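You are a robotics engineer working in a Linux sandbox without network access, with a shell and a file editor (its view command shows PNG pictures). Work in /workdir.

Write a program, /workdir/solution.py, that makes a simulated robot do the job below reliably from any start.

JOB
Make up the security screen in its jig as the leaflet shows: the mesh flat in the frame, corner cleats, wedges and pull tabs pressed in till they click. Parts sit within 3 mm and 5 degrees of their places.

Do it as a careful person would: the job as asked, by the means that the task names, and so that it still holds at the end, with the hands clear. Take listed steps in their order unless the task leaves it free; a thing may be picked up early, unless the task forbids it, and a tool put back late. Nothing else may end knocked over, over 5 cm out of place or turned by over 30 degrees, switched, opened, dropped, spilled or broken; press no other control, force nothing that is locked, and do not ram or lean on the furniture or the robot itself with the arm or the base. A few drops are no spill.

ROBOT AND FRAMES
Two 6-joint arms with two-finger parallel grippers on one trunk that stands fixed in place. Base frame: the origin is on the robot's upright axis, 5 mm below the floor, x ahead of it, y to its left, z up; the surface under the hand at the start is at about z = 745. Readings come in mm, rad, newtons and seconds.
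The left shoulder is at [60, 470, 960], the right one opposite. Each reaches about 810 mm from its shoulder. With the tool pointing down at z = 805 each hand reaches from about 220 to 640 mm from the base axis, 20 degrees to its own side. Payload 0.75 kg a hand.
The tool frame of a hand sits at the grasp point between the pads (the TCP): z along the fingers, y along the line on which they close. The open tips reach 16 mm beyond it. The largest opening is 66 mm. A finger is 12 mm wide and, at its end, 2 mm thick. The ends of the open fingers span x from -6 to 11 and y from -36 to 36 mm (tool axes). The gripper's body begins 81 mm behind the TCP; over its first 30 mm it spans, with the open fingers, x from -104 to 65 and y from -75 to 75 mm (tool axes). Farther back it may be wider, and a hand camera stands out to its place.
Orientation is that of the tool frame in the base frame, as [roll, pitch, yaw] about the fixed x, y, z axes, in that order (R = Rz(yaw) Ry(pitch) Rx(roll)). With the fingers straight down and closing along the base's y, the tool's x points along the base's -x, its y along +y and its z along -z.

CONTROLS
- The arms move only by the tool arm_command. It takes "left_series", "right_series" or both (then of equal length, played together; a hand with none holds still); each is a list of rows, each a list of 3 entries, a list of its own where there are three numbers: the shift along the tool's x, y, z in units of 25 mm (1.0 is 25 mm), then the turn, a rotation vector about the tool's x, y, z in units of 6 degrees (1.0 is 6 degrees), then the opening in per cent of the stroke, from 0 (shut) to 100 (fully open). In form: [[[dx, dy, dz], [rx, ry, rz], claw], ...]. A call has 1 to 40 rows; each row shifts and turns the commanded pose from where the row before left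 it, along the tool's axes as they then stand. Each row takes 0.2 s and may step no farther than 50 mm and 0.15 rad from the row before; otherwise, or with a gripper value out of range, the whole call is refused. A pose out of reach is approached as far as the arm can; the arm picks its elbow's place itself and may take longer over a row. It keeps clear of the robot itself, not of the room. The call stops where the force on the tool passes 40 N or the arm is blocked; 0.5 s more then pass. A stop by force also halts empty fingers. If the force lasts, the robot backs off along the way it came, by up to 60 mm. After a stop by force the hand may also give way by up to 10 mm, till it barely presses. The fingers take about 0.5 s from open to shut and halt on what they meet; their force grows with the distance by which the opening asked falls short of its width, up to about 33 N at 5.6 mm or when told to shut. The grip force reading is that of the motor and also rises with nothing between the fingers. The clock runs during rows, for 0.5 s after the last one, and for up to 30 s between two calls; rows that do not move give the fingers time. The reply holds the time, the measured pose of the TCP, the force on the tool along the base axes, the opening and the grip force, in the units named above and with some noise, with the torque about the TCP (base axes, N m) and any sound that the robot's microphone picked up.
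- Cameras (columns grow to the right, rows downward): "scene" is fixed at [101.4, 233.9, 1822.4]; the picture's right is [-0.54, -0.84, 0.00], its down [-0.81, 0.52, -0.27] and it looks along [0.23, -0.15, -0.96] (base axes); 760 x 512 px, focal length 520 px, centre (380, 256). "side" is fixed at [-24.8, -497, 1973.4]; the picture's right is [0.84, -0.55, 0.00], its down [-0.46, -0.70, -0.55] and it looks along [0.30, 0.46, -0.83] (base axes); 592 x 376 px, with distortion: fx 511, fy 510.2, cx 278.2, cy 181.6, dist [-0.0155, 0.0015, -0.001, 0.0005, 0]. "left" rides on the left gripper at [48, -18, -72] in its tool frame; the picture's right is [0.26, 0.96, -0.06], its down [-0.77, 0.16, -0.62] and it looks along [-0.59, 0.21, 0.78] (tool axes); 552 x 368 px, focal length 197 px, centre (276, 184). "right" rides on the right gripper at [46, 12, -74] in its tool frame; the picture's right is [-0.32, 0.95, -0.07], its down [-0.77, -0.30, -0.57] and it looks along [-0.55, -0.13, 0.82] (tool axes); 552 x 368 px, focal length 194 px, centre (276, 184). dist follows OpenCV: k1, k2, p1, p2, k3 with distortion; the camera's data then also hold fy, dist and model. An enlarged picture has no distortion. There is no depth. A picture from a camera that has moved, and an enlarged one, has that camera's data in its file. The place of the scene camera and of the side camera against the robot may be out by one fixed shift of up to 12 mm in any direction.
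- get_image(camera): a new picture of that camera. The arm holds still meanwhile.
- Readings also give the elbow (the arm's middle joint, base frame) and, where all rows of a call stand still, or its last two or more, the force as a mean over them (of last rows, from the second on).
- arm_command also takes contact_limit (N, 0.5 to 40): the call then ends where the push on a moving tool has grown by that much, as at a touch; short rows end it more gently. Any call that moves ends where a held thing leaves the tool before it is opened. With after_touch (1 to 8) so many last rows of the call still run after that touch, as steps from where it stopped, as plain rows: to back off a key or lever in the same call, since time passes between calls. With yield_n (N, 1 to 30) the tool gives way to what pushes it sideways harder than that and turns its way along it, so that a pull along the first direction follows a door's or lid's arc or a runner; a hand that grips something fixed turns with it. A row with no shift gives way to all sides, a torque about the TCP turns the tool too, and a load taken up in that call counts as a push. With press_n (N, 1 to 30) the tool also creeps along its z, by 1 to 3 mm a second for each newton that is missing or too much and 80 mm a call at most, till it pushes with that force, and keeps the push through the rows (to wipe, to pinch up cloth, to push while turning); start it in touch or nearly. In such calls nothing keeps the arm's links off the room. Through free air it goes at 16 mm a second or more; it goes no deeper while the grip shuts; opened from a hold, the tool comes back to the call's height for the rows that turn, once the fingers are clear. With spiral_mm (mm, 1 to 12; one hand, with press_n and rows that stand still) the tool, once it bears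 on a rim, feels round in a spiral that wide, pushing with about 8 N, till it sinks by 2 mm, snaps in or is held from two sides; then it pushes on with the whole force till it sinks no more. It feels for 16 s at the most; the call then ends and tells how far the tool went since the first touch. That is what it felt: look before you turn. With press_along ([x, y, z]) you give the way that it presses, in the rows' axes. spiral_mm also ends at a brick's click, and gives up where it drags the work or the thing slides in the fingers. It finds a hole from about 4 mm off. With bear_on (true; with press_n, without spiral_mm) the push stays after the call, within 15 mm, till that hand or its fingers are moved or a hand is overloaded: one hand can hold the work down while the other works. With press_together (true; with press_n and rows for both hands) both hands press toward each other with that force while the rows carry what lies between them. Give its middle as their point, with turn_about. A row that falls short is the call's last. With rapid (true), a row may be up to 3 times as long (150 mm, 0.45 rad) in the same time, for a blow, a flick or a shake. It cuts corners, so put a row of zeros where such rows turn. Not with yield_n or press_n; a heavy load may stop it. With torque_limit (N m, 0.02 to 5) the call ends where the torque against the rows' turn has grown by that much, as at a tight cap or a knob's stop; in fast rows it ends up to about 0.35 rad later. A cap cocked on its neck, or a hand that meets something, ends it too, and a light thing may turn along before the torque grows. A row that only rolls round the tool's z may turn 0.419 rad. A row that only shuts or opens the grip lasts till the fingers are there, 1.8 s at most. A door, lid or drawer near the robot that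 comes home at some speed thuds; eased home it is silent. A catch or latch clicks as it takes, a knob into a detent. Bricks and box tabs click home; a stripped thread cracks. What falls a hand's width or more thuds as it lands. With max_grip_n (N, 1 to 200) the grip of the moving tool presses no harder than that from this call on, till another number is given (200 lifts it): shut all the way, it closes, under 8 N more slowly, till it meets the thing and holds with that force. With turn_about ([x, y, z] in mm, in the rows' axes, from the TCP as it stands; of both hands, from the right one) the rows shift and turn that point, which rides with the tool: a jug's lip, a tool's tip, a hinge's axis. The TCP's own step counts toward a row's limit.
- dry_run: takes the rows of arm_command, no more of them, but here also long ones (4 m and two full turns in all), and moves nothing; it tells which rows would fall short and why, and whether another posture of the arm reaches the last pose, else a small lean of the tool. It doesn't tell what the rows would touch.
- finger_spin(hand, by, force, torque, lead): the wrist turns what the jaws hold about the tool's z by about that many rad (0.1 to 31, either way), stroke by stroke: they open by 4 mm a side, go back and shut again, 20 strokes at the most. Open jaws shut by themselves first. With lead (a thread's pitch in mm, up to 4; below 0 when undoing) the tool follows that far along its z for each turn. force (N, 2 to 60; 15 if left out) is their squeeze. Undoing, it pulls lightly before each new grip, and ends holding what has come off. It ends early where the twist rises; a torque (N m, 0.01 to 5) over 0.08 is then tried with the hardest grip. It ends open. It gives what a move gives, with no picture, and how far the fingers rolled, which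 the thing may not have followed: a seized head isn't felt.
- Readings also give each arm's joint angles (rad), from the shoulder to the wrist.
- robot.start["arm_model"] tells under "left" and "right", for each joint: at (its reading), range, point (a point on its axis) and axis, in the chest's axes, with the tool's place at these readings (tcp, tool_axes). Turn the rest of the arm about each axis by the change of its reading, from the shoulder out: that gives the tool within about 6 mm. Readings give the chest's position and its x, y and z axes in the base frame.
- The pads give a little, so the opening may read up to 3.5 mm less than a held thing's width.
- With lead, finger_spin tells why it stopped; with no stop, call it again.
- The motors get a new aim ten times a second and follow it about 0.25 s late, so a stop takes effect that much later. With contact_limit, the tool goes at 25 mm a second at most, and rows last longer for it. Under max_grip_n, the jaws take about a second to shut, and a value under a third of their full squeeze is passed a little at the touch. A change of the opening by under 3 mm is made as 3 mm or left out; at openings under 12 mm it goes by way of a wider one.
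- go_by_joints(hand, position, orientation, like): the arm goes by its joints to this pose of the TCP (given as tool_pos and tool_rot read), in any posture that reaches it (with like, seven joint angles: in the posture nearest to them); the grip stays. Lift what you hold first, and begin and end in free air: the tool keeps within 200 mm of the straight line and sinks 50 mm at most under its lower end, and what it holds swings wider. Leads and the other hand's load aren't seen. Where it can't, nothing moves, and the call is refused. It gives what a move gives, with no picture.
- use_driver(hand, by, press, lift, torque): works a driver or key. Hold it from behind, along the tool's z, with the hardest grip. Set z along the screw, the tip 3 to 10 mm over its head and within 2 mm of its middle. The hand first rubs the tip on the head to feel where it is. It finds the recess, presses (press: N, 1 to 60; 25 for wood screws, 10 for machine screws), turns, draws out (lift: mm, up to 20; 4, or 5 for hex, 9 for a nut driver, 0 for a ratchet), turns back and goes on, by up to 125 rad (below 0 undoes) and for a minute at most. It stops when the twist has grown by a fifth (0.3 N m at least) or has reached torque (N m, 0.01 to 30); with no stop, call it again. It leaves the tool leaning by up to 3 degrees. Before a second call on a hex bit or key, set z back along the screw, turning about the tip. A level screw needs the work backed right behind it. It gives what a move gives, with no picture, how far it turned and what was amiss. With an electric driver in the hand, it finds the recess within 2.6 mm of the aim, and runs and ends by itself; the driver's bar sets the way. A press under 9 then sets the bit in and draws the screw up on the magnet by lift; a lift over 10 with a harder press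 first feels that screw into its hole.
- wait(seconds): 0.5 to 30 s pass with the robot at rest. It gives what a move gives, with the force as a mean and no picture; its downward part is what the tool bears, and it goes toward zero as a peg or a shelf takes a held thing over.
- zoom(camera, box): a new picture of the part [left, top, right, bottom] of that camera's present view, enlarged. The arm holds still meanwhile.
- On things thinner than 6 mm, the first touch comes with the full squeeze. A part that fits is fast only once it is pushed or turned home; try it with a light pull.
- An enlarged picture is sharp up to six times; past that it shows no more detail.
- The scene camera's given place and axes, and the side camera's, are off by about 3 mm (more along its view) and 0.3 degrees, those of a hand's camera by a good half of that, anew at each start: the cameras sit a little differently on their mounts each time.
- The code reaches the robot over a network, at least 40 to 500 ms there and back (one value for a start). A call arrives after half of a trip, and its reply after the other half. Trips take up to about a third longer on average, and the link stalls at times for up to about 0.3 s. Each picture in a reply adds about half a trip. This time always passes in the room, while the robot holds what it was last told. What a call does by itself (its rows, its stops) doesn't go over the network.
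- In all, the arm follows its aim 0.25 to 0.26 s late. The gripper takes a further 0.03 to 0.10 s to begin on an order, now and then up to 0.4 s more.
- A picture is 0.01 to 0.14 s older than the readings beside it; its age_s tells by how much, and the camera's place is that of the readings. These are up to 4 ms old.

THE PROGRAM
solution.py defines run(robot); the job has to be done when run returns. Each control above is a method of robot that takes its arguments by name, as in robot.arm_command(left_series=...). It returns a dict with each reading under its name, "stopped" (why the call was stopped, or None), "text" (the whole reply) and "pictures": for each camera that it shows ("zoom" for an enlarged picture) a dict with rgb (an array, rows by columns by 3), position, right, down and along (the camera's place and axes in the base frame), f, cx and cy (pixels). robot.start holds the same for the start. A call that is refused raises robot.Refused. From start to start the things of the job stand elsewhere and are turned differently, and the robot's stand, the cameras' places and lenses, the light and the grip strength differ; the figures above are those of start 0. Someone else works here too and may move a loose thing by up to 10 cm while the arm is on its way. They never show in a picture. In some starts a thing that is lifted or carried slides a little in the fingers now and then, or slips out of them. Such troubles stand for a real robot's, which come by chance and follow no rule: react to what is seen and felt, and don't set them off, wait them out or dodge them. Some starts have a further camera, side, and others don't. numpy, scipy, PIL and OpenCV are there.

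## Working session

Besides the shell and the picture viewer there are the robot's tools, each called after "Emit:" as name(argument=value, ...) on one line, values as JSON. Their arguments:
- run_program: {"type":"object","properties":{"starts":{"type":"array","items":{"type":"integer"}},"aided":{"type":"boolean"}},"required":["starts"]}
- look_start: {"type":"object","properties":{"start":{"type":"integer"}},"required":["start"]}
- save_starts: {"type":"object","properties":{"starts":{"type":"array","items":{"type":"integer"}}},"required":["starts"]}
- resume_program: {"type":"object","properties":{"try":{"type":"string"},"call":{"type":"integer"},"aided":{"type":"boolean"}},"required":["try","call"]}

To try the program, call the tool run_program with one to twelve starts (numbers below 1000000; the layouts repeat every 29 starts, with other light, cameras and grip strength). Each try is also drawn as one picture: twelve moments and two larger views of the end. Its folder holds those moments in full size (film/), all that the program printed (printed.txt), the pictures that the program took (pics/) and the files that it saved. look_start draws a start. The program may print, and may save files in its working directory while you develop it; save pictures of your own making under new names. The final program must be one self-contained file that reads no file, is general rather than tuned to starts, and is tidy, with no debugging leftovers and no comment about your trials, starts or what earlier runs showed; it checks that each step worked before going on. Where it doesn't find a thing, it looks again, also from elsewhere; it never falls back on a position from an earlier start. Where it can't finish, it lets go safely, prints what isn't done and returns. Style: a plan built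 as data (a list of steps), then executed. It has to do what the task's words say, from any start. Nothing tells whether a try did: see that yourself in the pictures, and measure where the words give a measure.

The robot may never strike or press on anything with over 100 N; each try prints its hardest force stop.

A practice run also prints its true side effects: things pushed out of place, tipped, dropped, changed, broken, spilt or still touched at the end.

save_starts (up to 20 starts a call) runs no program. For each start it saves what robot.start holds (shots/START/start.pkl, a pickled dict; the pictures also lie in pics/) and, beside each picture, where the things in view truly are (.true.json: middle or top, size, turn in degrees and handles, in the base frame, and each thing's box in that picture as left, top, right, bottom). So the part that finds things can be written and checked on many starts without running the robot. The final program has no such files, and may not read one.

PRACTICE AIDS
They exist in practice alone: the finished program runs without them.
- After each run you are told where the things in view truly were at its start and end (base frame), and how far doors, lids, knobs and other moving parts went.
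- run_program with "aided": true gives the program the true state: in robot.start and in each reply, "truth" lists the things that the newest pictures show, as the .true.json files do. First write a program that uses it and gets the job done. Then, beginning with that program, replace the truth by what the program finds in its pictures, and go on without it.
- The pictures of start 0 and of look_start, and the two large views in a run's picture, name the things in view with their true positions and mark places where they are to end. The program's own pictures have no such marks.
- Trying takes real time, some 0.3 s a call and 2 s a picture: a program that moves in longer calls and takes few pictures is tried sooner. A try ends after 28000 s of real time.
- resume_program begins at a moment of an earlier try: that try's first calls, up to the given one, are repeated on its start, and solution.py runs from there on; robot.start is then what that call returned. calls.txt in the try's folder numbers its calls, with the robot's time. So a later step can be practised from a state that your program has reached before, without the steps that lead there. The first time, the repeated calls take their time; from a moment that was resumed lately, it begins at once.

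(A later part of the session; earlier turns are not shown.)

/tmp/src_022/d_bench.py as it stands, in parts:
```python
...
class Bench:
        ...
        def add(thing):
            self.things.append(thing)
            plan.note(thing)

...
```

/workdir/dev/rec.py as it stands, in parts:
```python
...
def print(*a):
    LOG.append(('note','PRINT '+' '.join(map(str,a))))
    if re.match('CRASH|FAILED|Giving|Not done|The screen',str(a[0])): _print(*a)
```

Emit:
run_program(starts=[320,321,322,324,325,327,328,331,332,333,339,340])

```text
start 320: the program ran to its end; ended at 1881 s after 1090 calls; force stops 3, the hardest at 45 N; side effects: none; picture: runs/040_start320/film.png
truly, at the start (base frame, mm): long frame bar middle [493.0, 303.0, 748.0], turned -98.0 degrees; short frame bar middle [563.0, 285.0, 748.0], turned 74.0 degrees; long frame bar middle [668.0, 284.0, 748.0], turned -92.0 degrees; short frame bar middle [376.0, 269.0, 748.0], turned -73.0 degrees; steel mesh sheet middle [599.0, -198.0, 770.0], turned -120.0 degrees; corner cleat middle [348.0, 444.0, 748.0], turned 139.0 degrees; long mesh wedge middle [466.0, -270.0, 757.0], turned -75.0 degrees; corner cleat middle [380.0, 41.0, 748.0], turned 116.0 degrees; short mesh wedge middle [390.0, -291.0, 757.0], turned 105.0 degrees; pull tab middle [313.0, 42.0, 747.0], turned -80.0 degrees; corner cleat middle [323.0, 258.0, 748.0], turned -85.0 degrees; long mesh wedge middle [428.0, -281.0, 757.0], turned -75.0 degrees; corner cleat middle [325.0, 177.0, 748.0], turned -179.0 degrees; short mesh wedge middle [353.0, -105.0, 748.0], turned 37.0 degrees; pull tab middle [377.0, 108.0, 747.0], turned 97.0 degrees; wedge board middle [409.0, -286.0, 748.0], turned -75.0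 degrees
truly, at the end (base frame, mm): long frame bar middle [593.0, 15.0, 759.0], turned 95.0 degrees; short frame bar middle [517.0, 105.0, 759.0], turned -175.0 degrees; long frame bar middle [458.0, 3.0, 759.0], turned -85.0 degrees; short frame bar middle [534.0, -88.0, 759.0], turned 5.0 degrees; steel mesh sheet middle [525.0, 9.0, 764.0], turned -85.0 degrees; corner cleat middle [471.0, -88.0, 766.0], turned -85.0 degrees; long mesh wedge middle [464.0, 3.0, 766.0], turned 95.0 degrees; corner cleat middle [596.0, -76.0, 766.0], turned 5.0 degrees; short mesh wedge middle [518.0, 99.0, 766.0], turned 5.0 degrees; pull tab middle [516.0, 114.0, 772.0], turned 6.0 degrees; corner cleat middle [455.0, 94.0, 766.0], turned -175.0 degrees; long mesh wedge middle [588.0, 14.0, 766.0], turned -85.0 degrees; corner cleat middle [580.0, 105.0, 766.0], turned 95.0 degrees; short mesh wedge middle [534.0, -82.0, 766.0], turned 5.0 degrees; pull tab middle [535.0, -96.0, 772.0], turned 5.0 degrees
The screen is made up.

start 321: the program ran to its end; ended at 1630 s after 920 calls; force stops 1, the hardest at 42 N; side effects: none; picture: runs/040_start321/film.png
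truly, at the start (base frame, mm): long frame bar middle [558.0, 411.0, 739.0], turned 94.0 degrees; short frame bar middle [372.0, 389.0, 739.0], turned -70.0 degrees; long frame bar middle [471.0, 357.0, 739.0], turned 94.0 degrees; short frame bar middle [315.0, 331.0, 739.0], turned -75.0 degrees; steel mesh sheet middle [626.0, -219.0, 758.0], turned 119.0 degrees; corner cleat middle [254.0, 313.0, 740.0], turned -76.0 degrees; long mesh wedge middle [454.0, -268.0, 749.0], turned -72.0 degrees; corner cleat middle [251.0, 171.0, 740.0], turned 22.0 degrees; short mesh wedge middle [372.0, -296.0, 749.0], turned 108.0 degrees; pull tab middle [301.0, -131.0, 739.0], turned 56.0 degrees; corner cleat middle [326.0, 53.0, 740.0], turned 41.0 degrees; long mesh wedge middle [413.0, -282.0, 749.0], turned -72.0 degrees; corner cleat middle [306.0, 124.0, 740.0], turned -150.0 degrees; short mesh wedge middle [331.0, -309.0, 749.0], turned 108.0 degrees; pull tab middle [392.0, -116.0, 739.0], turned -54.0 degrees; wedge board middle [392.0, -289.0, 740.0], turned -72.0 degrees
truly, at the end (base frame, mm): long frame bar middle [407.0, 72.0, 752.0], turned -83.0 degrees; short frame bar middle [468.0, 185.0, 752.0], turned -173.0 degrees; long frame bar middle [554.0, 90.0, 752.0], turned 97.0 degrees; short frame bar middle [493.0, -23.0, 752.0], turned 7.0 degrees; steel mesh sheet middle [480.0, 81.0, 757.0], turned 97.0 degrees; corner cleat middle [401.0, 171.0, 759.0], turned -173.0 degrees; long mesh wedge middle [413.0, 73.0, 759.0], turned 97.0 degrees; corner cleat middle [424.0, -25.0, 759.0], turned -83.0 degrees; short mesh wedge middle [469.0, 179.0, 759.0], turned 7.0 degrees; pull tab middle [467.0, 195.0, 766.0], turned -173.0 degrees; corner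 cleat middle [560.0, -9.0, 759.0], turned 7.0 degrees; long mesh wedge middle [548.0, 89.0, 759.0], turned -83.0 degrees; corner cleat middle [536.0, 187.0, 759.0], turned 97.0 degrees; short mesh wedge middle [492.0, -16.0, 759.0], turned -173.0 degrees; pull tab middle [494.0, -32.0, 766.0], turned -173.0 degrees; pull handle box middle [426.0, -877.0, 746.0], turned -85.0 degrees
far long wedge: the long wedge is not where it was put
right pull tab: the tab is tilted too far for this grip
The screen is made up.

start 322: the program ran to its end; ended at 1446 s after 974 calls; force stops 2, the hardest at 43 N; side effects: none; picture: runs/040_start322/film.png
truly, at the start (base frame, mm): long frame bar middle [632.0, 351.0, 756.0], turned -99.0 degrees; short frame bar middle [506.0, 390.0, 756.0], turned 74.0 degrees; long frame bar middle [398.0, 357.0, 756.0], turned 74.0 degrees; short frame bar middle [325.0, 328.0, 756.0], turned -113.0 degrees; steel mesh sheet middle [532.0, -178.0, 775.0], turned -65.0 degrees; corner cleat middle [315.0, 549.0, 757.0], turned -100.0 degrees; long mesh wedge middle [373.0, -280.0, 765.0], turned -102.0 degrees; corner cleat middle [579.0, 29.0, 757.0], turned 59.0 degrees; short mesh wedge middle [294.0, -263.0, 765.0], turned 78.0 degrees; pull tab middle [279.0, 170.0, 756.0], turned -10.0 degrees; corner cleat middle [240.0, 224.0, 757.0], turned 84.0 degrees; long mesh wedge middle [333.0, -272.0, 765.0], turned -102.0 degrees; corner cleat middle [261.0, -64.0, 757.0], turned -32.0 degrees; short mesh wedge middle [267.0, -140.0, 756.0], turned 171.0 degrees; pull tab middle [255.0, 469.0, 756.0], turned 52.0 degrees; wedge board middle [314.0, -267.0, 757.0], turned -102.0 degrees
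truly, at the end (base frame, mm): long frame bar middle [374.0, 63.0, 768.0], turned -93.0 degrees; short frame bar middle [448.0, 157.0, 768.0], turned 177.0 degrees; long frame bar middle [512.0, 56.0, 768.0], turned 87.0 degrees; short frame bar middle [438.0, -38.0, 768.0], turned -3.0 degrees; steel mesh sheet middle [442.0, 59.0, 773.0], turned -93.0 degrees; corner cleat middle [374.0, -29.0, 775.0], turned -93.0 degrees; long mesh wedge middle [506.0, 56.0, 775.0], turned -93.0 degrees; corner cleat middle [384.0, 155.0, 775.0], turned 177.0 degrees; short mesh wedge middle [447.0, 151.0, 775.0], turned 177.0 degrees; pull tab middle [437.0, -47.0, 781.0], turned -3.0 degrees; corner cleat middle [511.0, 148.0, 775.0], turned 87.0 degrees; long mesh wedge middle [379.0, 63.0, 775.0], turned -93.0 degrees; corner cleat middle [501.0, -36.0, 775.0], turned -3.0 degrees; short mesh wedge middle [438.0, -32.0, 775.0], turned -3.0 degrees; pull tab middle [448.0, 166.0, 781.0], turned -3.0 degrees; pull handle box middle [226.0, -876.0, 764.0], turned -95.0 degrees
left short bar: the short bar slipped out of the fingers
left short bar: the short bar slipped out of the fingers
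The screen is made up.

start 324: the program ran to its end; ended at 1400 s after 858 calls; force stops 3, the hardest at 43 N; side effects: none; picture: runs/040_start324/film.png
truly, at the start (base frame, mm): long frame bar middle [448.0, 195.0, 746.0], turned -101.0 degrees; short frame bar middle [573.0, 142.0, 746.0], turned 93.0 degrees; long frame bar middle [505.0, 220.0, 746.0], turned 80.0 degrees; short frame bar middle [634.0, 198.0, 746.0], turned -77.0 degrees; steel mesh sheet middle [586.0, -474.0, 766.0], turned 70.0 degrees; corner cleat middle [428.0, 47.0, 746.0], turned -55.0 degrees; long mesh wedge middle [408.0, -451.0, 755.0], turned -103.0 degrees; corner cleat middle [388.0, 247.0, 746.0], turned -97.0 degrees; short mesh wedge middle [408.0, -305.0, 746.0], turned 176.0 degrees; pull tab middle [378.0, 413.0, 745.0], turned 39.0 degrees; corner cleat middle [331.0, -192.0, 746.0], turned 88.0 degrees; long mesh wedge middle [367.0, -442.0, 755.0], turned -103.0 degrees; corner cleat middle [343.0, -47.0, 746.0], turned -60.0 degrees; short mesh wedge middle [298.0, -298.0, 746.0], turned -127.0 degrees; pull tab middle [359.0, 115.0, 745.0], turned 73.0 degrees; wedge board middle [347.0, -437.0, 747.0], turned -103.0 degrees
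truly, at the end (base frame, mm): long frame bar middle [587.0, -144.0, 757.0], turned 84.0 degrees; short frame bar middle [528.0, -37.0, 757.0], turned 174.0 degrees; long frame bar middle [447.0, -129.0, 757.0], turned -96.0 degrees; short frame bar middle [506.0, -236.0, 757.0], turned -6.0 degrees; steel mesh sheet middle [517.0, -137.0, 763.0], turned 84.0 degrees; corner cleat middle [443.0, -224.0, 765.0], turned -96.0 degrees; long mesh wedge middle [581.0, -144.0, 765.0], turned -96.0 degrees; corner cleat middle [463.0, -36.0, 765.0], turned 174.0 degrees; short mesh wedge middle [507.0, -230.0, 765.0], turned 174.0 degrees; pull tab middle [529.0, -28.0, 771.0], turned 174.0 degrees; corner cleat middle [571.0, -238.0, 765.0], turned -6.0 degrees; long mesh wedge middle [453.0, -130.0, 765.0], turned 84.0 degrees; corner cleat middle [592.0, -50.0, 765.0], turned 84.0 degrees; short mesh wedge middle [527.0, -43.0, 765.0], turned -6.0 degrees; pull tab middle [505.0, -245.0, 771.0], turned -6.0 degrees; wedge board middle [346.0, -437.0, 747.0], turned -103.0 degrees
The screen is made up.

start 325: the program ran to its end; ended at 1363 s after 871 calls; force stops 1, the hardest at 46 N; side effects: none; picture: runs/040_start325/film.png
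truly, at the start (base frame, mm): long frame bar middle [717.0, 412.0, 749.0], turned 21.0 degrees; short frame bar middle [440.0, 341.0, 749.0], turned 99.0 degrees; long frame bar middle [358.0, 385.0, 749.0], turned 85.0 degrees; short frame bar middle [495.0, 377.0, 749.0], turned 102.0 degrees; steel mesh sheet middle [602.0, -210.0, 770.0], turned 113.0 degrees; corner cleat middle [268.0, 486.0, 750.0], turned -76.0 degrees; long mesh wedge middle [483.0, -242.0, 759.0], turned -87.0 degrees; corner cleat middle [283.0, 389.0, 750.0], turned -62.0 degrees; short mesh wedge middle [392.0, -247.0, 759.0], turned 93.0 degrees; pull tab middle [311.0, 85.0, 748.0], turned 40.0 degrees; corner cleat middle [281.0, 303.0, 750.0], turned -167.0 degrees; long mesh wedge middle [437.0, -245.0, 759.0], turned -87.0 degrees; corner cleat middle [290.0, 180.0, 750.0], turned 30.0 degrees; short mesh wedge middle [346.0, -249.0, 759.0], turned 93.0 degrees; pull tab middle [327.0, 0.0, 748.0], turned -53.0 degrees; wedge board middle [414.0, -246.0, 750.0], turned -87.0 degrees
truly, at the end (base frame, mm): long frame bar middle [428.0, 73.0, 762.0], turned -85.0 degrees; short frame bar middle [515.0, -30.0, 762.0], turned 5.0 degrees; long frame bar middle [583.0, 86.0, 762.0], turned 95.0 degrees; short frame bar middle [496.0, 190.0, 762.0], turned -175.0 degrees; steel mesh sheet middle [505.0, 80.0, 768.0], turned 95.0 degrees; corner cleat middle [425.0, 177.0, 770.0], turned -175.0 degrees; long mesh wedge middle [577.0, 85.0, 770.0], turned 95.0 degrees; corner cleat middle [442.0, -30.0, 770.0], turned -85.0 degrees; short mesh wedge middle [497.0, 183.0, 770.0], turned -175.0 degrees; pull tab middle [516.0, -40.0, 777.0], turned 5.0 degrees; corner cleat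 middle [586.0, -18.0, 770.0], turned 4.0 degrees; long mesh wedge middle [434.0, 74.0, 770.0], turned -85.0 degrees; corner cleat middle [569.0, 189.0, 770.0], turned 95.0 degrees; short mesh wedge middle [514.0, -24.0, 770.0], turned -175.0 degrees; pull tab middle [495.0, 200.0, 777.0], turned -175.0 degrees; pull handle box middle [416.0, -876.0, 755.0], turned -87.0 degrees
The screen is made up.

start 327: the program ran to its end; ended at 2016 s after 1097 calls; force stops 2, the hardest at 46 N; side effects: none; picture: runs/040_start327/film.png
truly, at the start (base frame, mm): long frame bar middle [570.0, 437.0, 743.0], turned -93.0 degrees; short frame bar middle [505.0, 291.0, 743.0], turned 86.0 degrees; long frame bar middle [700.0, 468.0, 743.0], turned -61.0 degrees; short frame bar middle [398.0, 334.0, 743.0], turned -84.0 degrees; steel mesh sheet middle [670.0, -277.0, 763.0], turned 71.0 degrees; corner cleat middle [345.0, 523.0, 744.0], turned -177.0 degrees; long mesh wedge middle [525.0, -281.0, 753.0], turned -88.0 degrees; corner cleat middle [337.0, 365.0, 744.0], turned -119.0 degrees; short mesh wedge middle [380.0, -40.0, 744.0], turned -42.0 degrees; pull tab middle [322.0, -120.0, 743.0], turned -106.0 degrees; corner cleat middle [338.0, 268.0, 744.0], turned -63.0 degrees; long mesh wedge middle [481.0, -282.0, 753.0], turned -88.0 degrees; corner cleat middle [337.0, 164.0, 744.0], turned 16.0 degrees; short mesh wedge middle [334.0, -238.0, 744.0], turned 102.0 degrees; pull tab middle [375.0, -154.0, 743.0], turned -162.0 degrees; wedge board middle [458.0, -283.0, 744.0], turned -88.0 degrees
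truly, at the end (base frame, mm): long frame bar middle [614.0, 50.0, 756.0], turned 96.0 degrees; short frame bar middle [550.0, -65.0, 756.0], turned 6.0 degrees; long frame bar middle [462.0, 35.0, 756.0], turned -84.0 degrees; short frame bar middle [527.0, 150.0, 756.0], turned -174.0 degrees; steel mesh sheet middle [537.0, 42.0, 762.0], turned 96.0 degrees; corner cleat middle [479.0, -66.0, 763.0], turned -84.0 degrees; long mesh wedge middle [608.0, 50.0, 764.0], turned 96.0 degrees; corner cleat middle [598.0, 151.0, 763.0], turned 96.0 degrees; short mesh wedge middle [527.0, 143.0, 764.0], turned -174.0 degrees; pull tab middle [551.0, -74.0, 770.0], turned 6.0 degrees; corner cleat middle [458.0, 136.0, 763.0], turned -174.0 degrees; long mesh wedge middle [469.0, 35.0, 764.0], turned -84.0 degrees; corner cleat middle [619.0, -51.0, 763.0], turned 6.0 degrees; short mesh wedge middle [549.0, -58.0, 764.0], turned 6.0 degrees; pull tab middle [526.0, 159.0, 770.0], turned -174.0 degrees
near long bar: the long bar slipped out of the fingers
The screen is made up.

start 328: the program ran to its end; ended at 1766 s after 1034 calls; force stops 5, the hardest at 46 N; side effects: none; picture: runs/040_start328/film.png
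truly, at the start (base frame, mm): long frame bar middle [465.0, 392.0, 743.0], turned 105.0 degrees; short frame bar middle [550.0, 469.0, 743.0], turned 94.0 degrees; long frame bar middle [628.0, 418.0, 743.0], turned -92.0 degrees; short frame bar middle [371.0, 507.0, 743.0], turned 106.0 degrees; steel mesh sheet middle [558.0, -196.0, 761.0], turned -78.0 degrees; corner cleat middle [268.0, 503.0, 744.0], turned -48.0 degrees; long mesh wedge middle [450.0, -238.0, 754.0], turned -85.0 degrees; corner cleat middle [389.0, 299.0, 744.0], turned -87.0 degrees; short mesh wedge middle [360.0, -247.0, 754.0], turned 95.0 degrees; pull tab middle [353.0, 87.0, 743.0], turned -150.0 degrees; corner cleat middle [301.0, 310.0, 744.0], turned -58.0 degrees; long mesh wedge middle [657.0, -118.0, 744.0], turned 85.0 degrees; corner cleat middle [311.0, 15.0, 744.0], turned 93.0 degrees; short mesh wedge middle [315.0, -251.0, 754.0], turned 95.0 degrees; pull tab middle [312.0, 190.0, 743.0], turned -111.0 degrees; wedge board middle [383.0, -245.0, 745.0], turned -85.0 degrees
truly, at the end (base frame, mm): long frame bar middle [576.0, 110.0, 756.0], turned 95.0 degrees; short frame bar middle [488.0, 213.0, 756.0], turned -175.0 degrees; long frame bar middle [421.0, 96.0, 756.0], turned -85.0 degrees; short frame bar middle [509.0, -7.0, 756.0], turned 5.0 degrees; steel mesh sheet middle [498.0, 103.0, 763.0], turned -85.0 degrees; corner cleat middle [417.0, 200.0, 764.0], turned -175.0 degrees; long mesh wedge middle [570.0, 109.0, 765.0], turned -85.0 degrees; corner cleat middle [580.0, 6.0, 764.0], turned 5.0 degrees; short mesh wedge middle [508.0, 0.0, 765.0], turned 5.0 degrees; pull tab middle [487.0, 223.0, 771.0], turned 5.0 degrees; corner cleat middle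 [437.0, -7.0, 764.0], turned -85.0 degrees; long mesh wedge middle [427.0, 96.0, 765.0], turned 95.0 degrees; corner cleat middle [560.0, 213.0, 764.0], turned 95.0 degrees; short mesh wedge middle [489.0, 206.0, 765.0], turned 5.0 degrees; pull tab middle [510.0, -17.0, 771.0], turned -175.0 degrees; pull handle box middle [419.0, -854.0, 750.0], turned -87.0 degrees
near long wedge: the long wedge was missed by the fingers
near long wedge: the long wedge lies otherwise than it seemed to
near long wedge: the long wedge lies otherwise than it seemed to
The screen is made up.

start 331: the program ran to its end; ended at 1334 s after 891 calls; force stops 1, the hardest at 40 N; side effects: none; picture: runs/040_start331/film.png
truly, at the start (base frame, mm): long frame bar middle [654.0, 299.0, 742.0], turned -107.0 degrees; short frame bar middle [425.0, 299.0, 742.0], turned -98.0 degrees; long frame bar middle [356.0, 318.0, 742.0], turned 89.0 degrees; short frame bar middle [526.0, 303.0, 742.0], turned -78.0 degrees; steel mesh sheet middle [596.0, -310.0, 764.0], turned 107.0 degrees; corner cleat middle [321.0, 479.0, 743.0], turned 169.0 degrees; long mesh wedge middle [452.0, -293.0, 752.0], turned -66.0 degrees; corner cleat middle [297.0, 316.0, 743.0], turned -110.0 degrees; short mesh wedge middle [343.0, -263.0, 752.0], turned 113.0 degrees; pull tab middle [312.0, 125.0, 742.0], turned -35.0 degrees; corner cleat middle [325.0, -54.0, 743.0], turned -18.0 degrees; long mesh wedge middle [611.0, -143.0, 742.0], turned 14.0 degrees; corner cleat middle [349.0, 34.0, 743.0], turned -119.0 degrees; short mesh wedge middle [331.0, -346.0, 752.0], turned -66.0 degrees; pull tab middle [328.0, -162.0, 742.0], turned 115.0 degrees; wedge board middle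 [392.0, -320.0, 743.0], turned -66.0 degrees
truly, at the end (base frame, mm): long frame bar middle [416.0, -1.0, 755.0], turned -85.0 degrees; short frame bar middle [501.0, -101.0, 755.0], turned 5.0 degrees; long frame bar middle [566.0, 12.0, 755.0], turned 95.0 degrees; short frame bar middle [481.0, 112.0, 755.0], turned -175.0 degrees; steel mesh sheet middle [491.0, 6.0, 761.0], turned 95.0 degrees; corner cleat middle [413.0, 99.0, 763.0], turned -175.0 degrees; long mesh wedge middle [560.0, 12.0, 763.0], turned -85.0 degrees; corner cleat middle [551.0, 112.0, 763.0], turned 95.0 degrees; short mesh wedge middle [500.0, -94.0, 763.0], turned 5.0 degrees; pull tab middle [481.0, 121.0, 769.0], turned -175.0 degrees; corner cleat middle [569.0, -88.0, 763.0], turned 5.0 degrees; long mesh wedge middle [423.0, -1.0, 763.0], turned 95.0 degrees; corner cleat middle [432.0, -101.0, 763.0], turned -85.0 degrees; short mesh wedge middle [482.0, 105.0, 763.0], turned 5.0 degrees; pull tab middle [502.0, -111.0, 769.0], turned -175.0 degrees
far right cleat: the cleat is not where it was
The screen is made up.

start 332: the program ran to its end; ended at 1365 s after 874 calls; force stops 1, the hardest at 43 N; side effects: none; picture: runs/040_start332/film.png
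truly, at the start (base frame, mm): long frame bar middle [511.0, 313.0, 750.0], turned -89.0 degrees; short frame bar middle [617.0, 254.0, 750.0], turned -69.0 degrees; long frame bar middle [438.0, 332.0, 750.0], turned -86.0 degrees; short frame bar middle [381.0, 292.0, 750.0], turned -84.0 degrees; steel mesh sheet middle [601.0, -312.0, 768.0], turned -70.0 degrees; corner cleat middle [309.0, 463.0, 751.0], turned 97.0 degrees; long mesh wedge middle [461.0, -313.0, 760.0], turned -87.0 degrees; corner cleat middle [623.0, -142.0, 751.0], turned -43.0 degrees; short mesh wedge middle [354.0, -170.0, 751.0], turned -70.0 degrees; pull tab middle [299.0, -178.0, 750.0], turned -80.0 degrees; corner cleat middle [307.0, 223.0, 751.0], turned 109.0 degrees; long mesh wedge middle [418.0, -316.0, 760.0], turned -87.0 degrees; corner cleat middle [293.0, 100.0, 751.0], turned 171.0 degrees; short mesh wedge middle [293.0, -328.0, 751.0], turned -93.0 degrees; pull tab middle [324.0, -17.0, 750.0], turned -135.0 degrees; wedge board middle [396.0, -317.0, 751.0], turned -87.0 degrees
truly, at the end (base frame, mm): long frame bar middle [575.0, 16.0, 762.0], turned 94.0 degrees; short frame bar middle [507.0, -94.0, 762.0], turned 4.0 degrees; long frame bar middle [425.0, 6.0, 762.0], turned -86.0 degrees; short frame bar middle [493.0, 116.0, 762.0], turned -176.0 degrees; steel mesh sheet middle [499.0, 11.0, 768.0], turned -86.0 degrees; corner cleat middle [438.0, -92.0, 770.0], turned -86.0 degrees; long mesh wedge middle [568.0, 15.0, 770.0], turned -86.0 degrees; corner cleat middle [575.0, -84.0, 770.0], turned 4.0 degrees; short mesh wedge middle [507.0, -88.0, 770.0], turned -176.0 degrees; pull tab middle [508.0, -104.0, 777.0], turned 4.0 degrees; corner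 cleat middle [425.0, 106.0, 770.0], turned -177.0 degrees; long mesh wedge middle [432.0, 7.0, 770.0], turned -86.0 degrees; corner cleat middle [562.0, 115.0, 770.0], turned 94.0 degrees; short mesh wedge middle [493.0, 110.0, 770.0], turned -176.0 degrees; pull tab middle [492.0, 126.0, 777.0], turned -177.0 degrees; pull handle box middle [394.0, -943.0, 756.0], turned -88.0 degrees
far long bar: the long bar is not where it was
The screen is made up.

start 333: the program ran to its end; ended at 1486 s after 920 calls; force stops 0; side effects: none; picture: runs/040_start333/film.png
truly, at the start (base frame, mm): long frame bar middle [629.0, 203.0, 742.0], turned -116.0 degrees; short frame bar middle [462.0, 268.0, 742.0], turned -108.0 degrees; long frame bar middle [524.0, 201.0, 742.0], turned 67.0 degrees; short frame bar middle [372.0, 239.0, 742.0], turned -87.0 degrees; steel mesh sheet middle [508.0, -443.0, 763.0], turned 91.0 degrees; corner cleat middle [322.0, 388.0, 742.0], turned 19.0 degrees; long mesh wedge middle [463.0, -263.0, 742.0], turned -7.0 degrees; corner cleat middle [308.0, 174.0, 742.0], turned 178.0 degrees; short mesh wedge middle [279.0, -394.0, 752.0], turned 76.0 degrees; pull tab middle [291.0, -34.0, 741.0], turned -109.0 degrees; corner cleat middle [253.0, -141.0, 742.0], turned -107.0 degrees; long mesh wedge middle [320.0, -416.0, 752.0], turned -104.0 degrees; corner cleat middle [251.0, -243.0, 742.0], turned -113.0 degrees; short mesh wedge middle [298.0, -210.0, 742.0], turned 85.0 degrees; pull tab middle [311.0, 116.0, 741.0], turned 3.0 degrees; wedge board middle [301.0, -400.0, 743.0], turned -104.0 degrees
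truly, at the end (base frame, mm): long frame bar middle [380.0, -79.0, 754.0], turned -97.0 degrees; short frame bar middle [468.0, 18.0, 754.0], turned 173.0 degrees; long frame bar middle [530.0, -98.0, 754.0], turned 83.0 degrees; short frame bar middle [442.0, -195.0, 754.0], turned -7.0 degrees; steel mesh sheet middle [455.0, -88.0, 760.0], turned 83.0 degrees; corner cleat middle [399.0, 20.0, 762.0], turned 173.0 degrees; long mesh wedge middle [524.0, -97.0, 762.0], turned -97.0 degrees; corner cleat middle [537.0, 3.0, 762.0], turned 83.0 degrees; short mesh wedge middle [468.0, 11.0, 762.0], turned 173.0 degrees; pull tab middle [470.0, 27.0, 769.0], turned -7.0 degrees; corner cleat middle [512.0, -198.0, 762.0], turned -7.0 degrees; long mesh wedge middle [386.0, -80.0, 762.0], turned 83.0 degrees; corner cleat middle [374.0, -181.0, 762.0], turned -97.0 degrees; short mesh wedge middle [443.0, -189.0, 762.0], turned -7.0 degrees; pull tab middle [441.0, -205.0, 769.0], turned -7.0 degrees; wedge board middle [301.0, -400.0, 743.0], turned -104.0 degrees
left short bar: the short bar is not where it was
The screen is made up.

start 339: the program ran to its end; ended at 1665 s after 1132 calls; force stops 4, the hardest at 45 N; side effects: none; picture: runs/040_start339/film.png
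truly, at the start (base frame, mm): long frame bar middle [549.0, 100.0, 755.0], turned -60.0 degrees; short frame bar middle [364.0, 201.0, 755.0], turned -80.0 degrees; long frame bar middle [430.0, 162.0, 755.0], turned -86.0 degrees; short frame bar middle [310.0, 105.0, 755.0], turned -73.0 degrees; steel mesh sheet middle [519.0, -489.0, 774.0], turned 127.0 degrees; corner cleat middle [312.0, -322.0, 756.0], turned -119.0 degrees; long mesh wedge middle [627.0, -344.0, 756.0], turned -100.0 degrees; corner cleat middle [228.0, 147.0, 756.0], turned 18.0 degrees; short mesh wedge middle [306.0, -468.0, 765.0], turned 86.0 degrees; pull tab middle [240.0, 345.0, 755.0], turned 65.0 degrees; corner cleat middle [261.0, -69.0, 756.0], turned -62.0 degrees; long mesh wedge middle [349.0, -471.0, 765.0], turned -94.0 degrees; corner cleat middle [281.0, -168.0, 756.0], turned -179.0 degrees; short mesh wedge middle [263.0, -465.0, 765.0], turned 86.0 degrees; pull tab middle [288.0, -232.0, 755.0], turned 32.0 degrees; wedge board middle [327.0, -469.0, 756.0], turned -94.0 degrees
truly, at the end (base frame, mm): long frame bar middle [367.0, -165.0, 767.0], turned -85.0 degrees; short frame bar middle [448.0, -263.0, 767.0], turned 4.0 degrees; long frame bar middle [513.0, -154.0, 767.0], turned 94.0 degrees; short frame bar middle [432.0, -56.0, 767.0], turned -176.0 degrees; steel mesh sheet middle [440.0, -160.0, 773.0], turned 94.0 degrees; corner cleat middle [380.0, -262.0, 775.0], turned -85.0 degrees; long mesh wedge middle [507.0, -154.0, 775.0], turned -86.0 degrees; corner cleat middle [365.0, -67.0, 775.0], turned -175.0 degrees; short mesh wedge middle [447.0, -257.0, 775.0], turned -176.0 degrees; pull tab middle [448.0, -272.0, 781.0], turned 4.0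 degrees; corner cleat middle [500.0, -57.0, 775.0], turned 94.0 degrees; long mesh wedge middle [373.0, -164.0, 775.0], turned 95.0 degrees; corner cleat middle [514.0, -252.0, 775.0], turned 4.0 degrees; short mesh wedge middle [432.0, -62.0, 775.0], turned -176.0 degrees; pull tab middle [431.0, -46.0, 781.0], turned -176.0 degrees; wedge board middle [330.0, -469.0, 756.0], turned -94.0 degrees
far long wedge: the long wedge does not go in
The screen is made up.

start 340: the program ran to its end; ended at 1603 s after 939 calls; force stops 1, the hardest at 46 N; side effects: none; picture: runs/040_start340/film.png
truly, at the start (base frame, mm): long frame bar middle [567.0, 236.0, 740.0], turned -108.0 degrees; short frame bar middle [421.0, 249.0, 740.0], turned -85.0 degrees; long frame bar middle [487.0, 285.0, 740.0], turned -94.0 degrees; short frame bar middle [342.0, 206.0, 740.0], turned -76.0 degrees; steel mesh sheet middle [578.0, -356.0, 758.0], turned -85.0 degrees; corner cleat middle [245.0, 403.0, 741.0], turned 98.0 degrees; long mesh wedge middle [465.0, -385.0, 750.0], turned -89.0 degrees; corner cleat middle [266.0, 201.0, 741.0], turned -15.0 degrees; short mesh wedge middle [326.0, -253.0, 741.0], turned 149.0 degrees; pull tab middle [439.0, -234.0, 740.0], turned -45.0 degrees; corner cleat middle [284.0, 88.0, 741.0], turned 107.0 degrees; long mesh wedge middle [421.0, -386.0, 750.0], turned -89.0 degrees; corner cleat middle [295.0, -10.0, 741.0], turned 141.0 degrees; short mesh wedge middle [332.0, -387.0, 750.0], turned 91.0 degrees; pull tab middle [661.0, -120.0, 740.0], turned 95.0 degrees; wedge board middle [399.0, -386.0, 741.0], turned -89.0 degrees
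truly, at the end (base frame, mm): long frame bar middle [411.0, -63.0, 753.0], turned -84.0 degrees; short frame bar middle [498.0, -162.0, 753.0], turned 6.0 degrees; long frame bar middle [563.0, -47.0, 753.0], turned 96.0 degrees; short frame bar middle [476.0, 52.0, 753.0], turned -174.0 degrees; steel mesh sheet middle [486.0, -55.0, 759.0], turned -84.0 degrees; corner cleat middle [407.0, 39.0, 761.0], turned -174.0 degrees; long mesh wedge middle [418.0, -62.0, 761.0], turned 96.0 degrees; corner cleat middle [546.0, 53.0, 761.0], turned 96.0 degrees; short mesh wedge middle [498.0, -156.0, 761.0], turned 6.0 degrees; pull tab middle [475.0, 62.0, 767.0], turned -174.0 degrees; corner cleat middle [428.0, -163.0, 761.0], turned -84.0 degrees; long mesh wedge middle [556.0, -48.0, 761.0], turned -84.0 degrees; corner cleat middle [567.0, -149.0, 761.0], turned 6.0 degrees; short mesh wedge middle [477.0, 46.0, 761.0], turned -174.0 degrees; pull tab middle [499.0, -172.0, 767.0], turned -174.0 degrees
The screen is made up.
```

```bash
cd /workdir && ls runs/040_start320 && head -c 1200 runs/040_start320/calls.txt && grep -c -i -E "click|snap" runs/040_start*/calls.txt; ls runs/040_start320/pics | wc -l; ls runs/040_start320/film
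```

```text
calls.txt
film
film.png
pics
printed.txt
solution.py
1 0.9 s go_by_joints
2 5.1 s arm_command
3 6.0 s go_by_joints
4 11.4 s arm_command
5 11.6 s get_image
6 15.3 s zoom
7 16.4 s get_image
8 17.1 s zoom
9 18.4 s zoom
10 19.9 s zoom
11 20.9 s zoom
12 22.6 s zoom
13 23.7 s zoom
14 25.1 s zoom
15 25.7 s zoom
16 26.6 s zoom
17 28.6 s zoom
18 29.5 s zoom
19 30.8 s zoom
20 32.1 s zoom
21 33.5 s zoom
22 34.9 s zoom
23 36.7 s zoom
24 38.5 s zoom
25 40.9 s go_by_joints
26 47.1 s arm_command
27 47.2 s get_image
28 51.2 s arm_command
29 51.4 s get_image
30 57.8 s arm_command
31 58.0 s get_image
32 62.4 s arm_command
33 62.7 s get_image
34 69.0 s arm_command
35 69.3 s get_image
36 76.9 s arm_command
37 77.1 s get_image
38 78.8 s arm_command
39 79.0 s get_image
40 80.5 s arm_command
41 81.8 s arm_command
42 83.4 s arm_command
43 83.6 s get_image
44 92.9 s arm_command
45 94.0 s arm_command
46 94.3 s get_image
47 96.4 s arm_command
48 98.1 s arm_command
49 100.1 s arm_command
50 102.1 s arm_command
51 102.4 s get_image
52 104.0 s arm_command
53 105.2 s arm_command
54 106.5 s arm_command
55 106.7 s get_image
56 108.0 s arm_command
57 109.0 s arm_command
58 109.9 s arm_command
59 110.8 s arm_command
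60 111.8 s arm_command
61 112.8 s arm_command
62 113runs/040_start320/calls.txt:0
runs/040_start321/calls.txt:0
runs/040_start322/calls.txt:0
runs/040_start324/calls.txt:0
runs/040_start325/calls.txt:0
runs/040_start327/calls.txt:0
runs/040_start328/calls.txt:0
runs/040_start331/calls.txt:0
runs/040_start332/calls.txt:0
runs/040_start333/calls.txt:0
runs/040_start339/calls.txt:0
runs/040_start340/calls.txt:0
538
00_0s.png
01_41s.png
02_126s.png
03_201s.png
04_378s.png
05_563s.png
06_772s.png
07_905s.png
08_1222s.png
09_1437s.png
10_1744s.png
11_1881s.png
```

View /workdir/runs/040_start339/film.png

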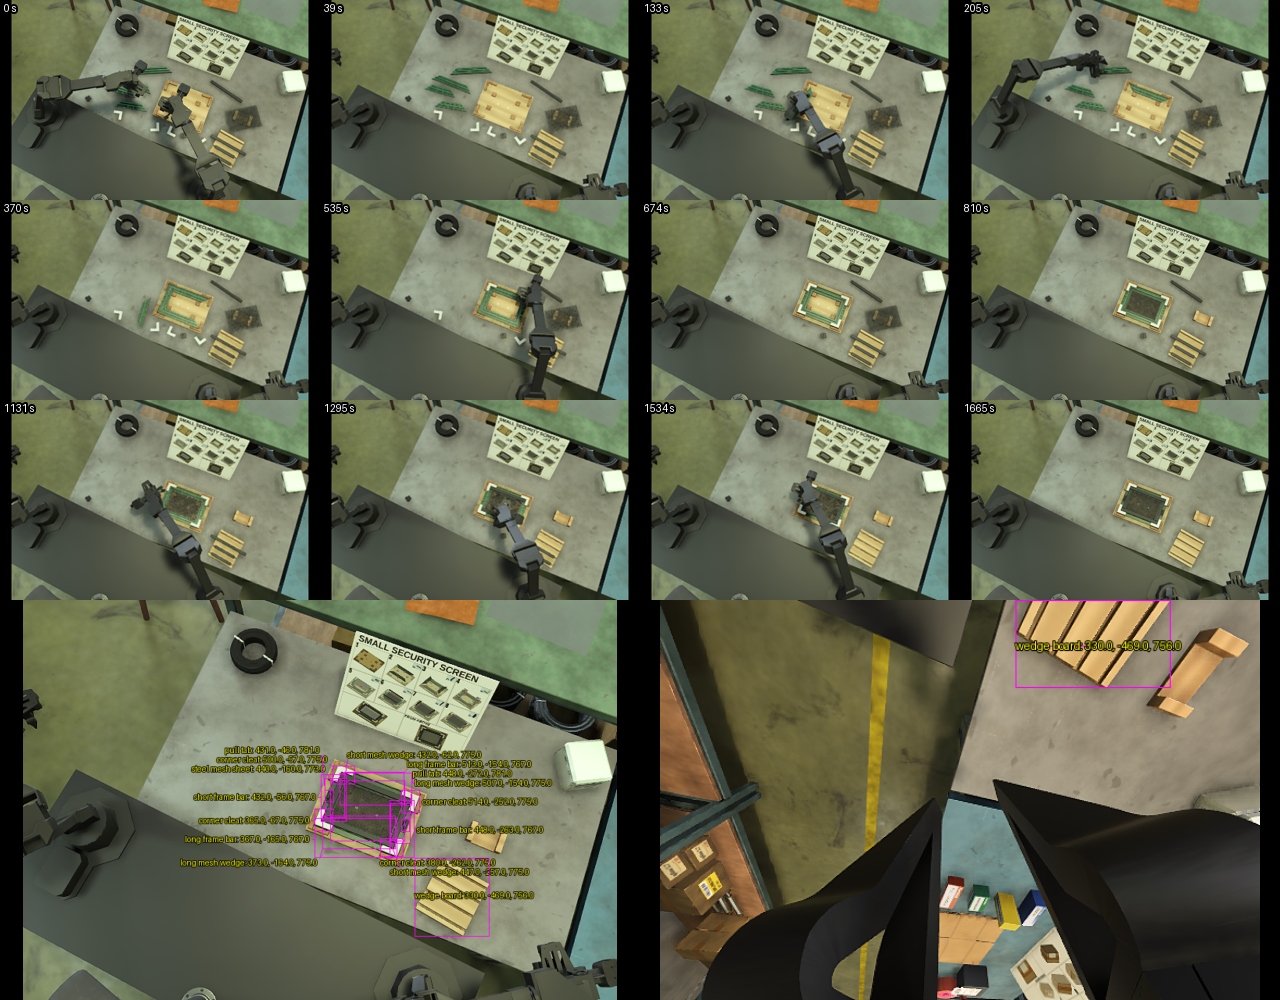

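```bash
mkdir -p /workdir/dev && cd /workdir && cat > dev/measure.py <<'EOF'
import sys, numpy as np
# kind letters: L long bar, S short bar, M mesh, C cleat, W long wedge, w short wedge, T tab;  x y z turn
NOM={'L':([(0,72),(0,-72)],0),'S':([(102,0),(-102,0)],0),'M':([(0,0)],5.4),
     'C':([(a*95.7,b*65.7) for a in(1,-1) for b in(1,-1)],7),'W':([(0,65.9),(0,-65.9)],7.5),
     'w':([(95.9,0),(-95.9,0)],7.5),'T':([(111.4,0),(-111.4,0)],13.5)}
for line in open(sys.argv[1]):
    name,rest=line.split(':'); P=[(p.split()[0],np.array(p.split()[1:],float)) for p in rest.split(';')]
    bars=[v for k,v in P if k in'LS']; c=np.mean(bars,0)[:3]; S=[v for k,v in P if k=='S']
    d=(S[0]-S[1])[:2]; s=np.linalg.norm(d)/204; a=np.arctan2(d[1],d[0]); R=np.array([[np.cos(a),np.sin(a)],[-np.sin(a),np.cos(a)]])
    side=hi=ang=0; used=set()
    for k,v in P:
        e=np.linalg.norm(np.array(NOM[k][0])*s-R@(v[:2]-c[:2]),axis=1); used.add((k,e.argmin()))
        side=max(side,e.min()); hi=max(hi,abs(v[2]-c[2]-NOM[k][1]*s)); ang=max(ang,abs((v[3]-np.degrees(a)+45)%90-45))
    print(name,'seats filled',len(used),'scale %.3f  worst: sideways %.1f mm, height %.1f mm, turn %.1f deg'%(s,side,hi,ang))
EOF
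cat > dev/ends040.txt <<'EOF'
320:L 593 15 759 95;S 517 105 759 -175;L 458 3 759 -85;S 534 -88 759 5;M 525 9 764 -85;C 471 -88 766 -85;W 464 3 766 95;C 596 -76 766 5;w 518 99 766 5;T 516 114 772 6;C 455 94 766 -175;W 588 14 766 -85;C 580 105 766 95;w 534 -82 766 5;T 535 -96 772 5
321:L 407 72 752 -83;S 468 185 752 -173;L 554 90 752 97;S 493 -23 752 7;M 480 81 757 97;C 401 171 759 -173;W 413 73 759 97;C 424 -25 759 -83;w 469 179 759 7;T 467 195 766 -173;C 560 -9 759 7;W 548 89 759 -83;C 536 187 759 97;w 492 -16 759 -173;T 494 -32 766 -173
322:L 374 63 768 -93;S 448 157 768 177;L 512 56 768 87;S 438 -38 768 -3;M 442 59 773 -93;C 374 -29 775 -93;W 506 56 775 -93;C 384 155 775 177;w 447 151 775 177;T 437 -47 781 -3;C 511 148 775 87;W 379 63 775 -93;C 501 -36 775 -3;w 438 -32 775 -3;T 448 166 781 -3
324:L 587 -144 757 84;S 528 -37 757 174;L 447 -129 757 -96;S 506 -236 757 -6;M 517 -137 763 84;C 443 -224 765 -96;W 581 -144 765 -96;C 463 -36 765 174;w 507 -230 765 174;T 529 -28 771 174;C 571 -238 765 -6;W 453 -130 765 84;C 592 -50 765 84;w 527 -43 765 -6;T 505 -245 771 -6
325:L 428 73 762 -85;S 515 -30 762 5;L 583 86 762 95;S 496 190 762 -175;M 505 80 768 95;C 425 177 770 -175;W 577 85 770 95;C 442 -30 770 -85;w 497 183 770 -175;T 516 -40 777 5;C 586 -18 770 4;W 434 74 770 -85;C 569 189 770 95;w 514 -24 770 -175;T 495 200 777 -175
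327:L 614 50 756 96;S 550 -65 756 6;L 462 35 756 -84;S 527 150 756 -174;M 537 42 762 96;C 479 -66 763 -84;W 608 50 764 96;C 598 151 763 96;w 527 143 764 -174;T 551 -74 770 6;C 458 136 763 -174;W 469 35 764 -84;C 619 -51 763 6;w 549 -58 764 6;T 526 159 770 -174
328:L 576 110 756 95;S 488 213 756 -175;L 421 96 756 -85;S 509 -7 756 5;M 498 103 763 -85;C 417 200 764 -175;W 570 109 765 -85;C 580 6 764 5;w 508 0 765 5;T 487 223 771 5;C 437 -7 764 -85;W 427 96 765 95;C 560 213 764 95;w 489 206 765 5;T 510 -17 771 -175
331:L 416 -1 755 -85;S 501 -101 755 5;L 566 12 755 95;S 481 112 755 -175;M 491 6 761 95;C 413 99 763 -175;W 560 12 763 -85;C 551 112 763 95;w 500 -94 763 5;T 481 121 769 -175;C 569 -88 763 5;W 423 -1 763 95;C 432 -101 763 -85;w 482 105 763 5;T 502 -111 769 -175
332:L 575 16 762 94;S 507 -94 762 4;L 425 6 762 -86;S 493 116 762 -176;M 499 11 768 -86;C 438 -92 770 -86;W 568 15 770 -86;C 575 -84 770 4;w 507 -88 770 -176;T 508 -104 777 4;C 425 106 770 -177;W 432 7 770 -86;C 562 115 770 94;w 493 110 770 -176;T 492 126 777 -177
333:L 380 -79 754 -97;S 468 18 754 173;L 530 -98 754 83;S 442 -195 754 -7;M 455 -88 760 83;C 399 20 762 173;W 524 -97 762 -97;C 537 3 762 83;w 468 11 762 173;T 470 27 769 -7;C 512 -198 762 -7;W 386 -80 762 83;C 374 -181 762 -97;w 443 -189 762 -7;T 441 -205 769 -7
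339:L 367 -165 767 -85;S 448 -263 767 4;L 513 -154 767 94;S 432 -56 767 -176;M 440 -160 773 94;C 380 -262 775 -85;W 507 -154 775 -86;C 365 -67 775 -175;w 447 -257 775 -176;T 448 -272 781 4;C 500 -57 775 94;W 373 -164 775 95;C 514 -252 775 4;w 432 -62 775 -176;T 431 -46 781 -176
340:L 411 -63 753 -84;S 498 -162 753 6;L 563 -47 753 96;S 476 52 753 -174;M 486 -55 759 -84;C 407 39 761 -174;W 418 -62 761 96;C 546 53 761 96;w 498 -156 761 6;T 475 62 767 -174;C 428 -163 761 -84;W 556 -48 761 -84;C 567 -149 761 6;w 477 46 761 -174;T 499 -172 767 -174
EOF
python3 dev/measure.py dev/ends040.txt; cmp solution.py runs/040_start320/solution.py && echo same; cp solution.py dev/solution_040.py
```

```text
320 seats filled 15 scale 0.950  worst: sideways 0.9 mm, height 0.4 mm, turn 1.0 deg
321 seats filled 15 scale 1.027  worst: sideways 1.3 mm, height 0.7 mm, turn 0.1 deg
322 seats filled 15 scale 0.957  worst: sideways 1.5 mm, height 0.3 mm, turn 0.1 deg
324 seats filled 15 scale 0.981  worst: sideways 1.3 mm, height 1.1 mm, turn 0.3 deg
325 seats filled 15 scale 1.082  worst: sideways 1.6 mm, height 0.4 mm, turn 0.9 deg
327 seats filled 15 scale 1.060  worst: sideways 1.3 mm, height 0.4 mm, turn 0.1 deg
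328 seats filled 15 scale 1.083  worst: sideways 1.0 mm, height 1.2 mm, turn 0.5 deg
331 seats filled 15 scale 1.049  worst: sideways 1.2 mm, height 0.7 mm, turn 0.4 deg
332 seats filled 15 scale 1.032  worst: sideways 1.4 mm, height 1.1 mm, turn 0.8 deg
333 seats filled 15 scale 1.052  worst: sideways 1.3 mm, height 0.8 mm, turn 0.0 deg
339 seats filled 15 scale 1.018  worst: sideways 1.0 mm, height 0.9 mm, turn 0.6 deg
340 seats filled 15 scale 1.055  worst: sideways 1.0 mm, height 0.6 mm, turn 0.1 deg
same
```

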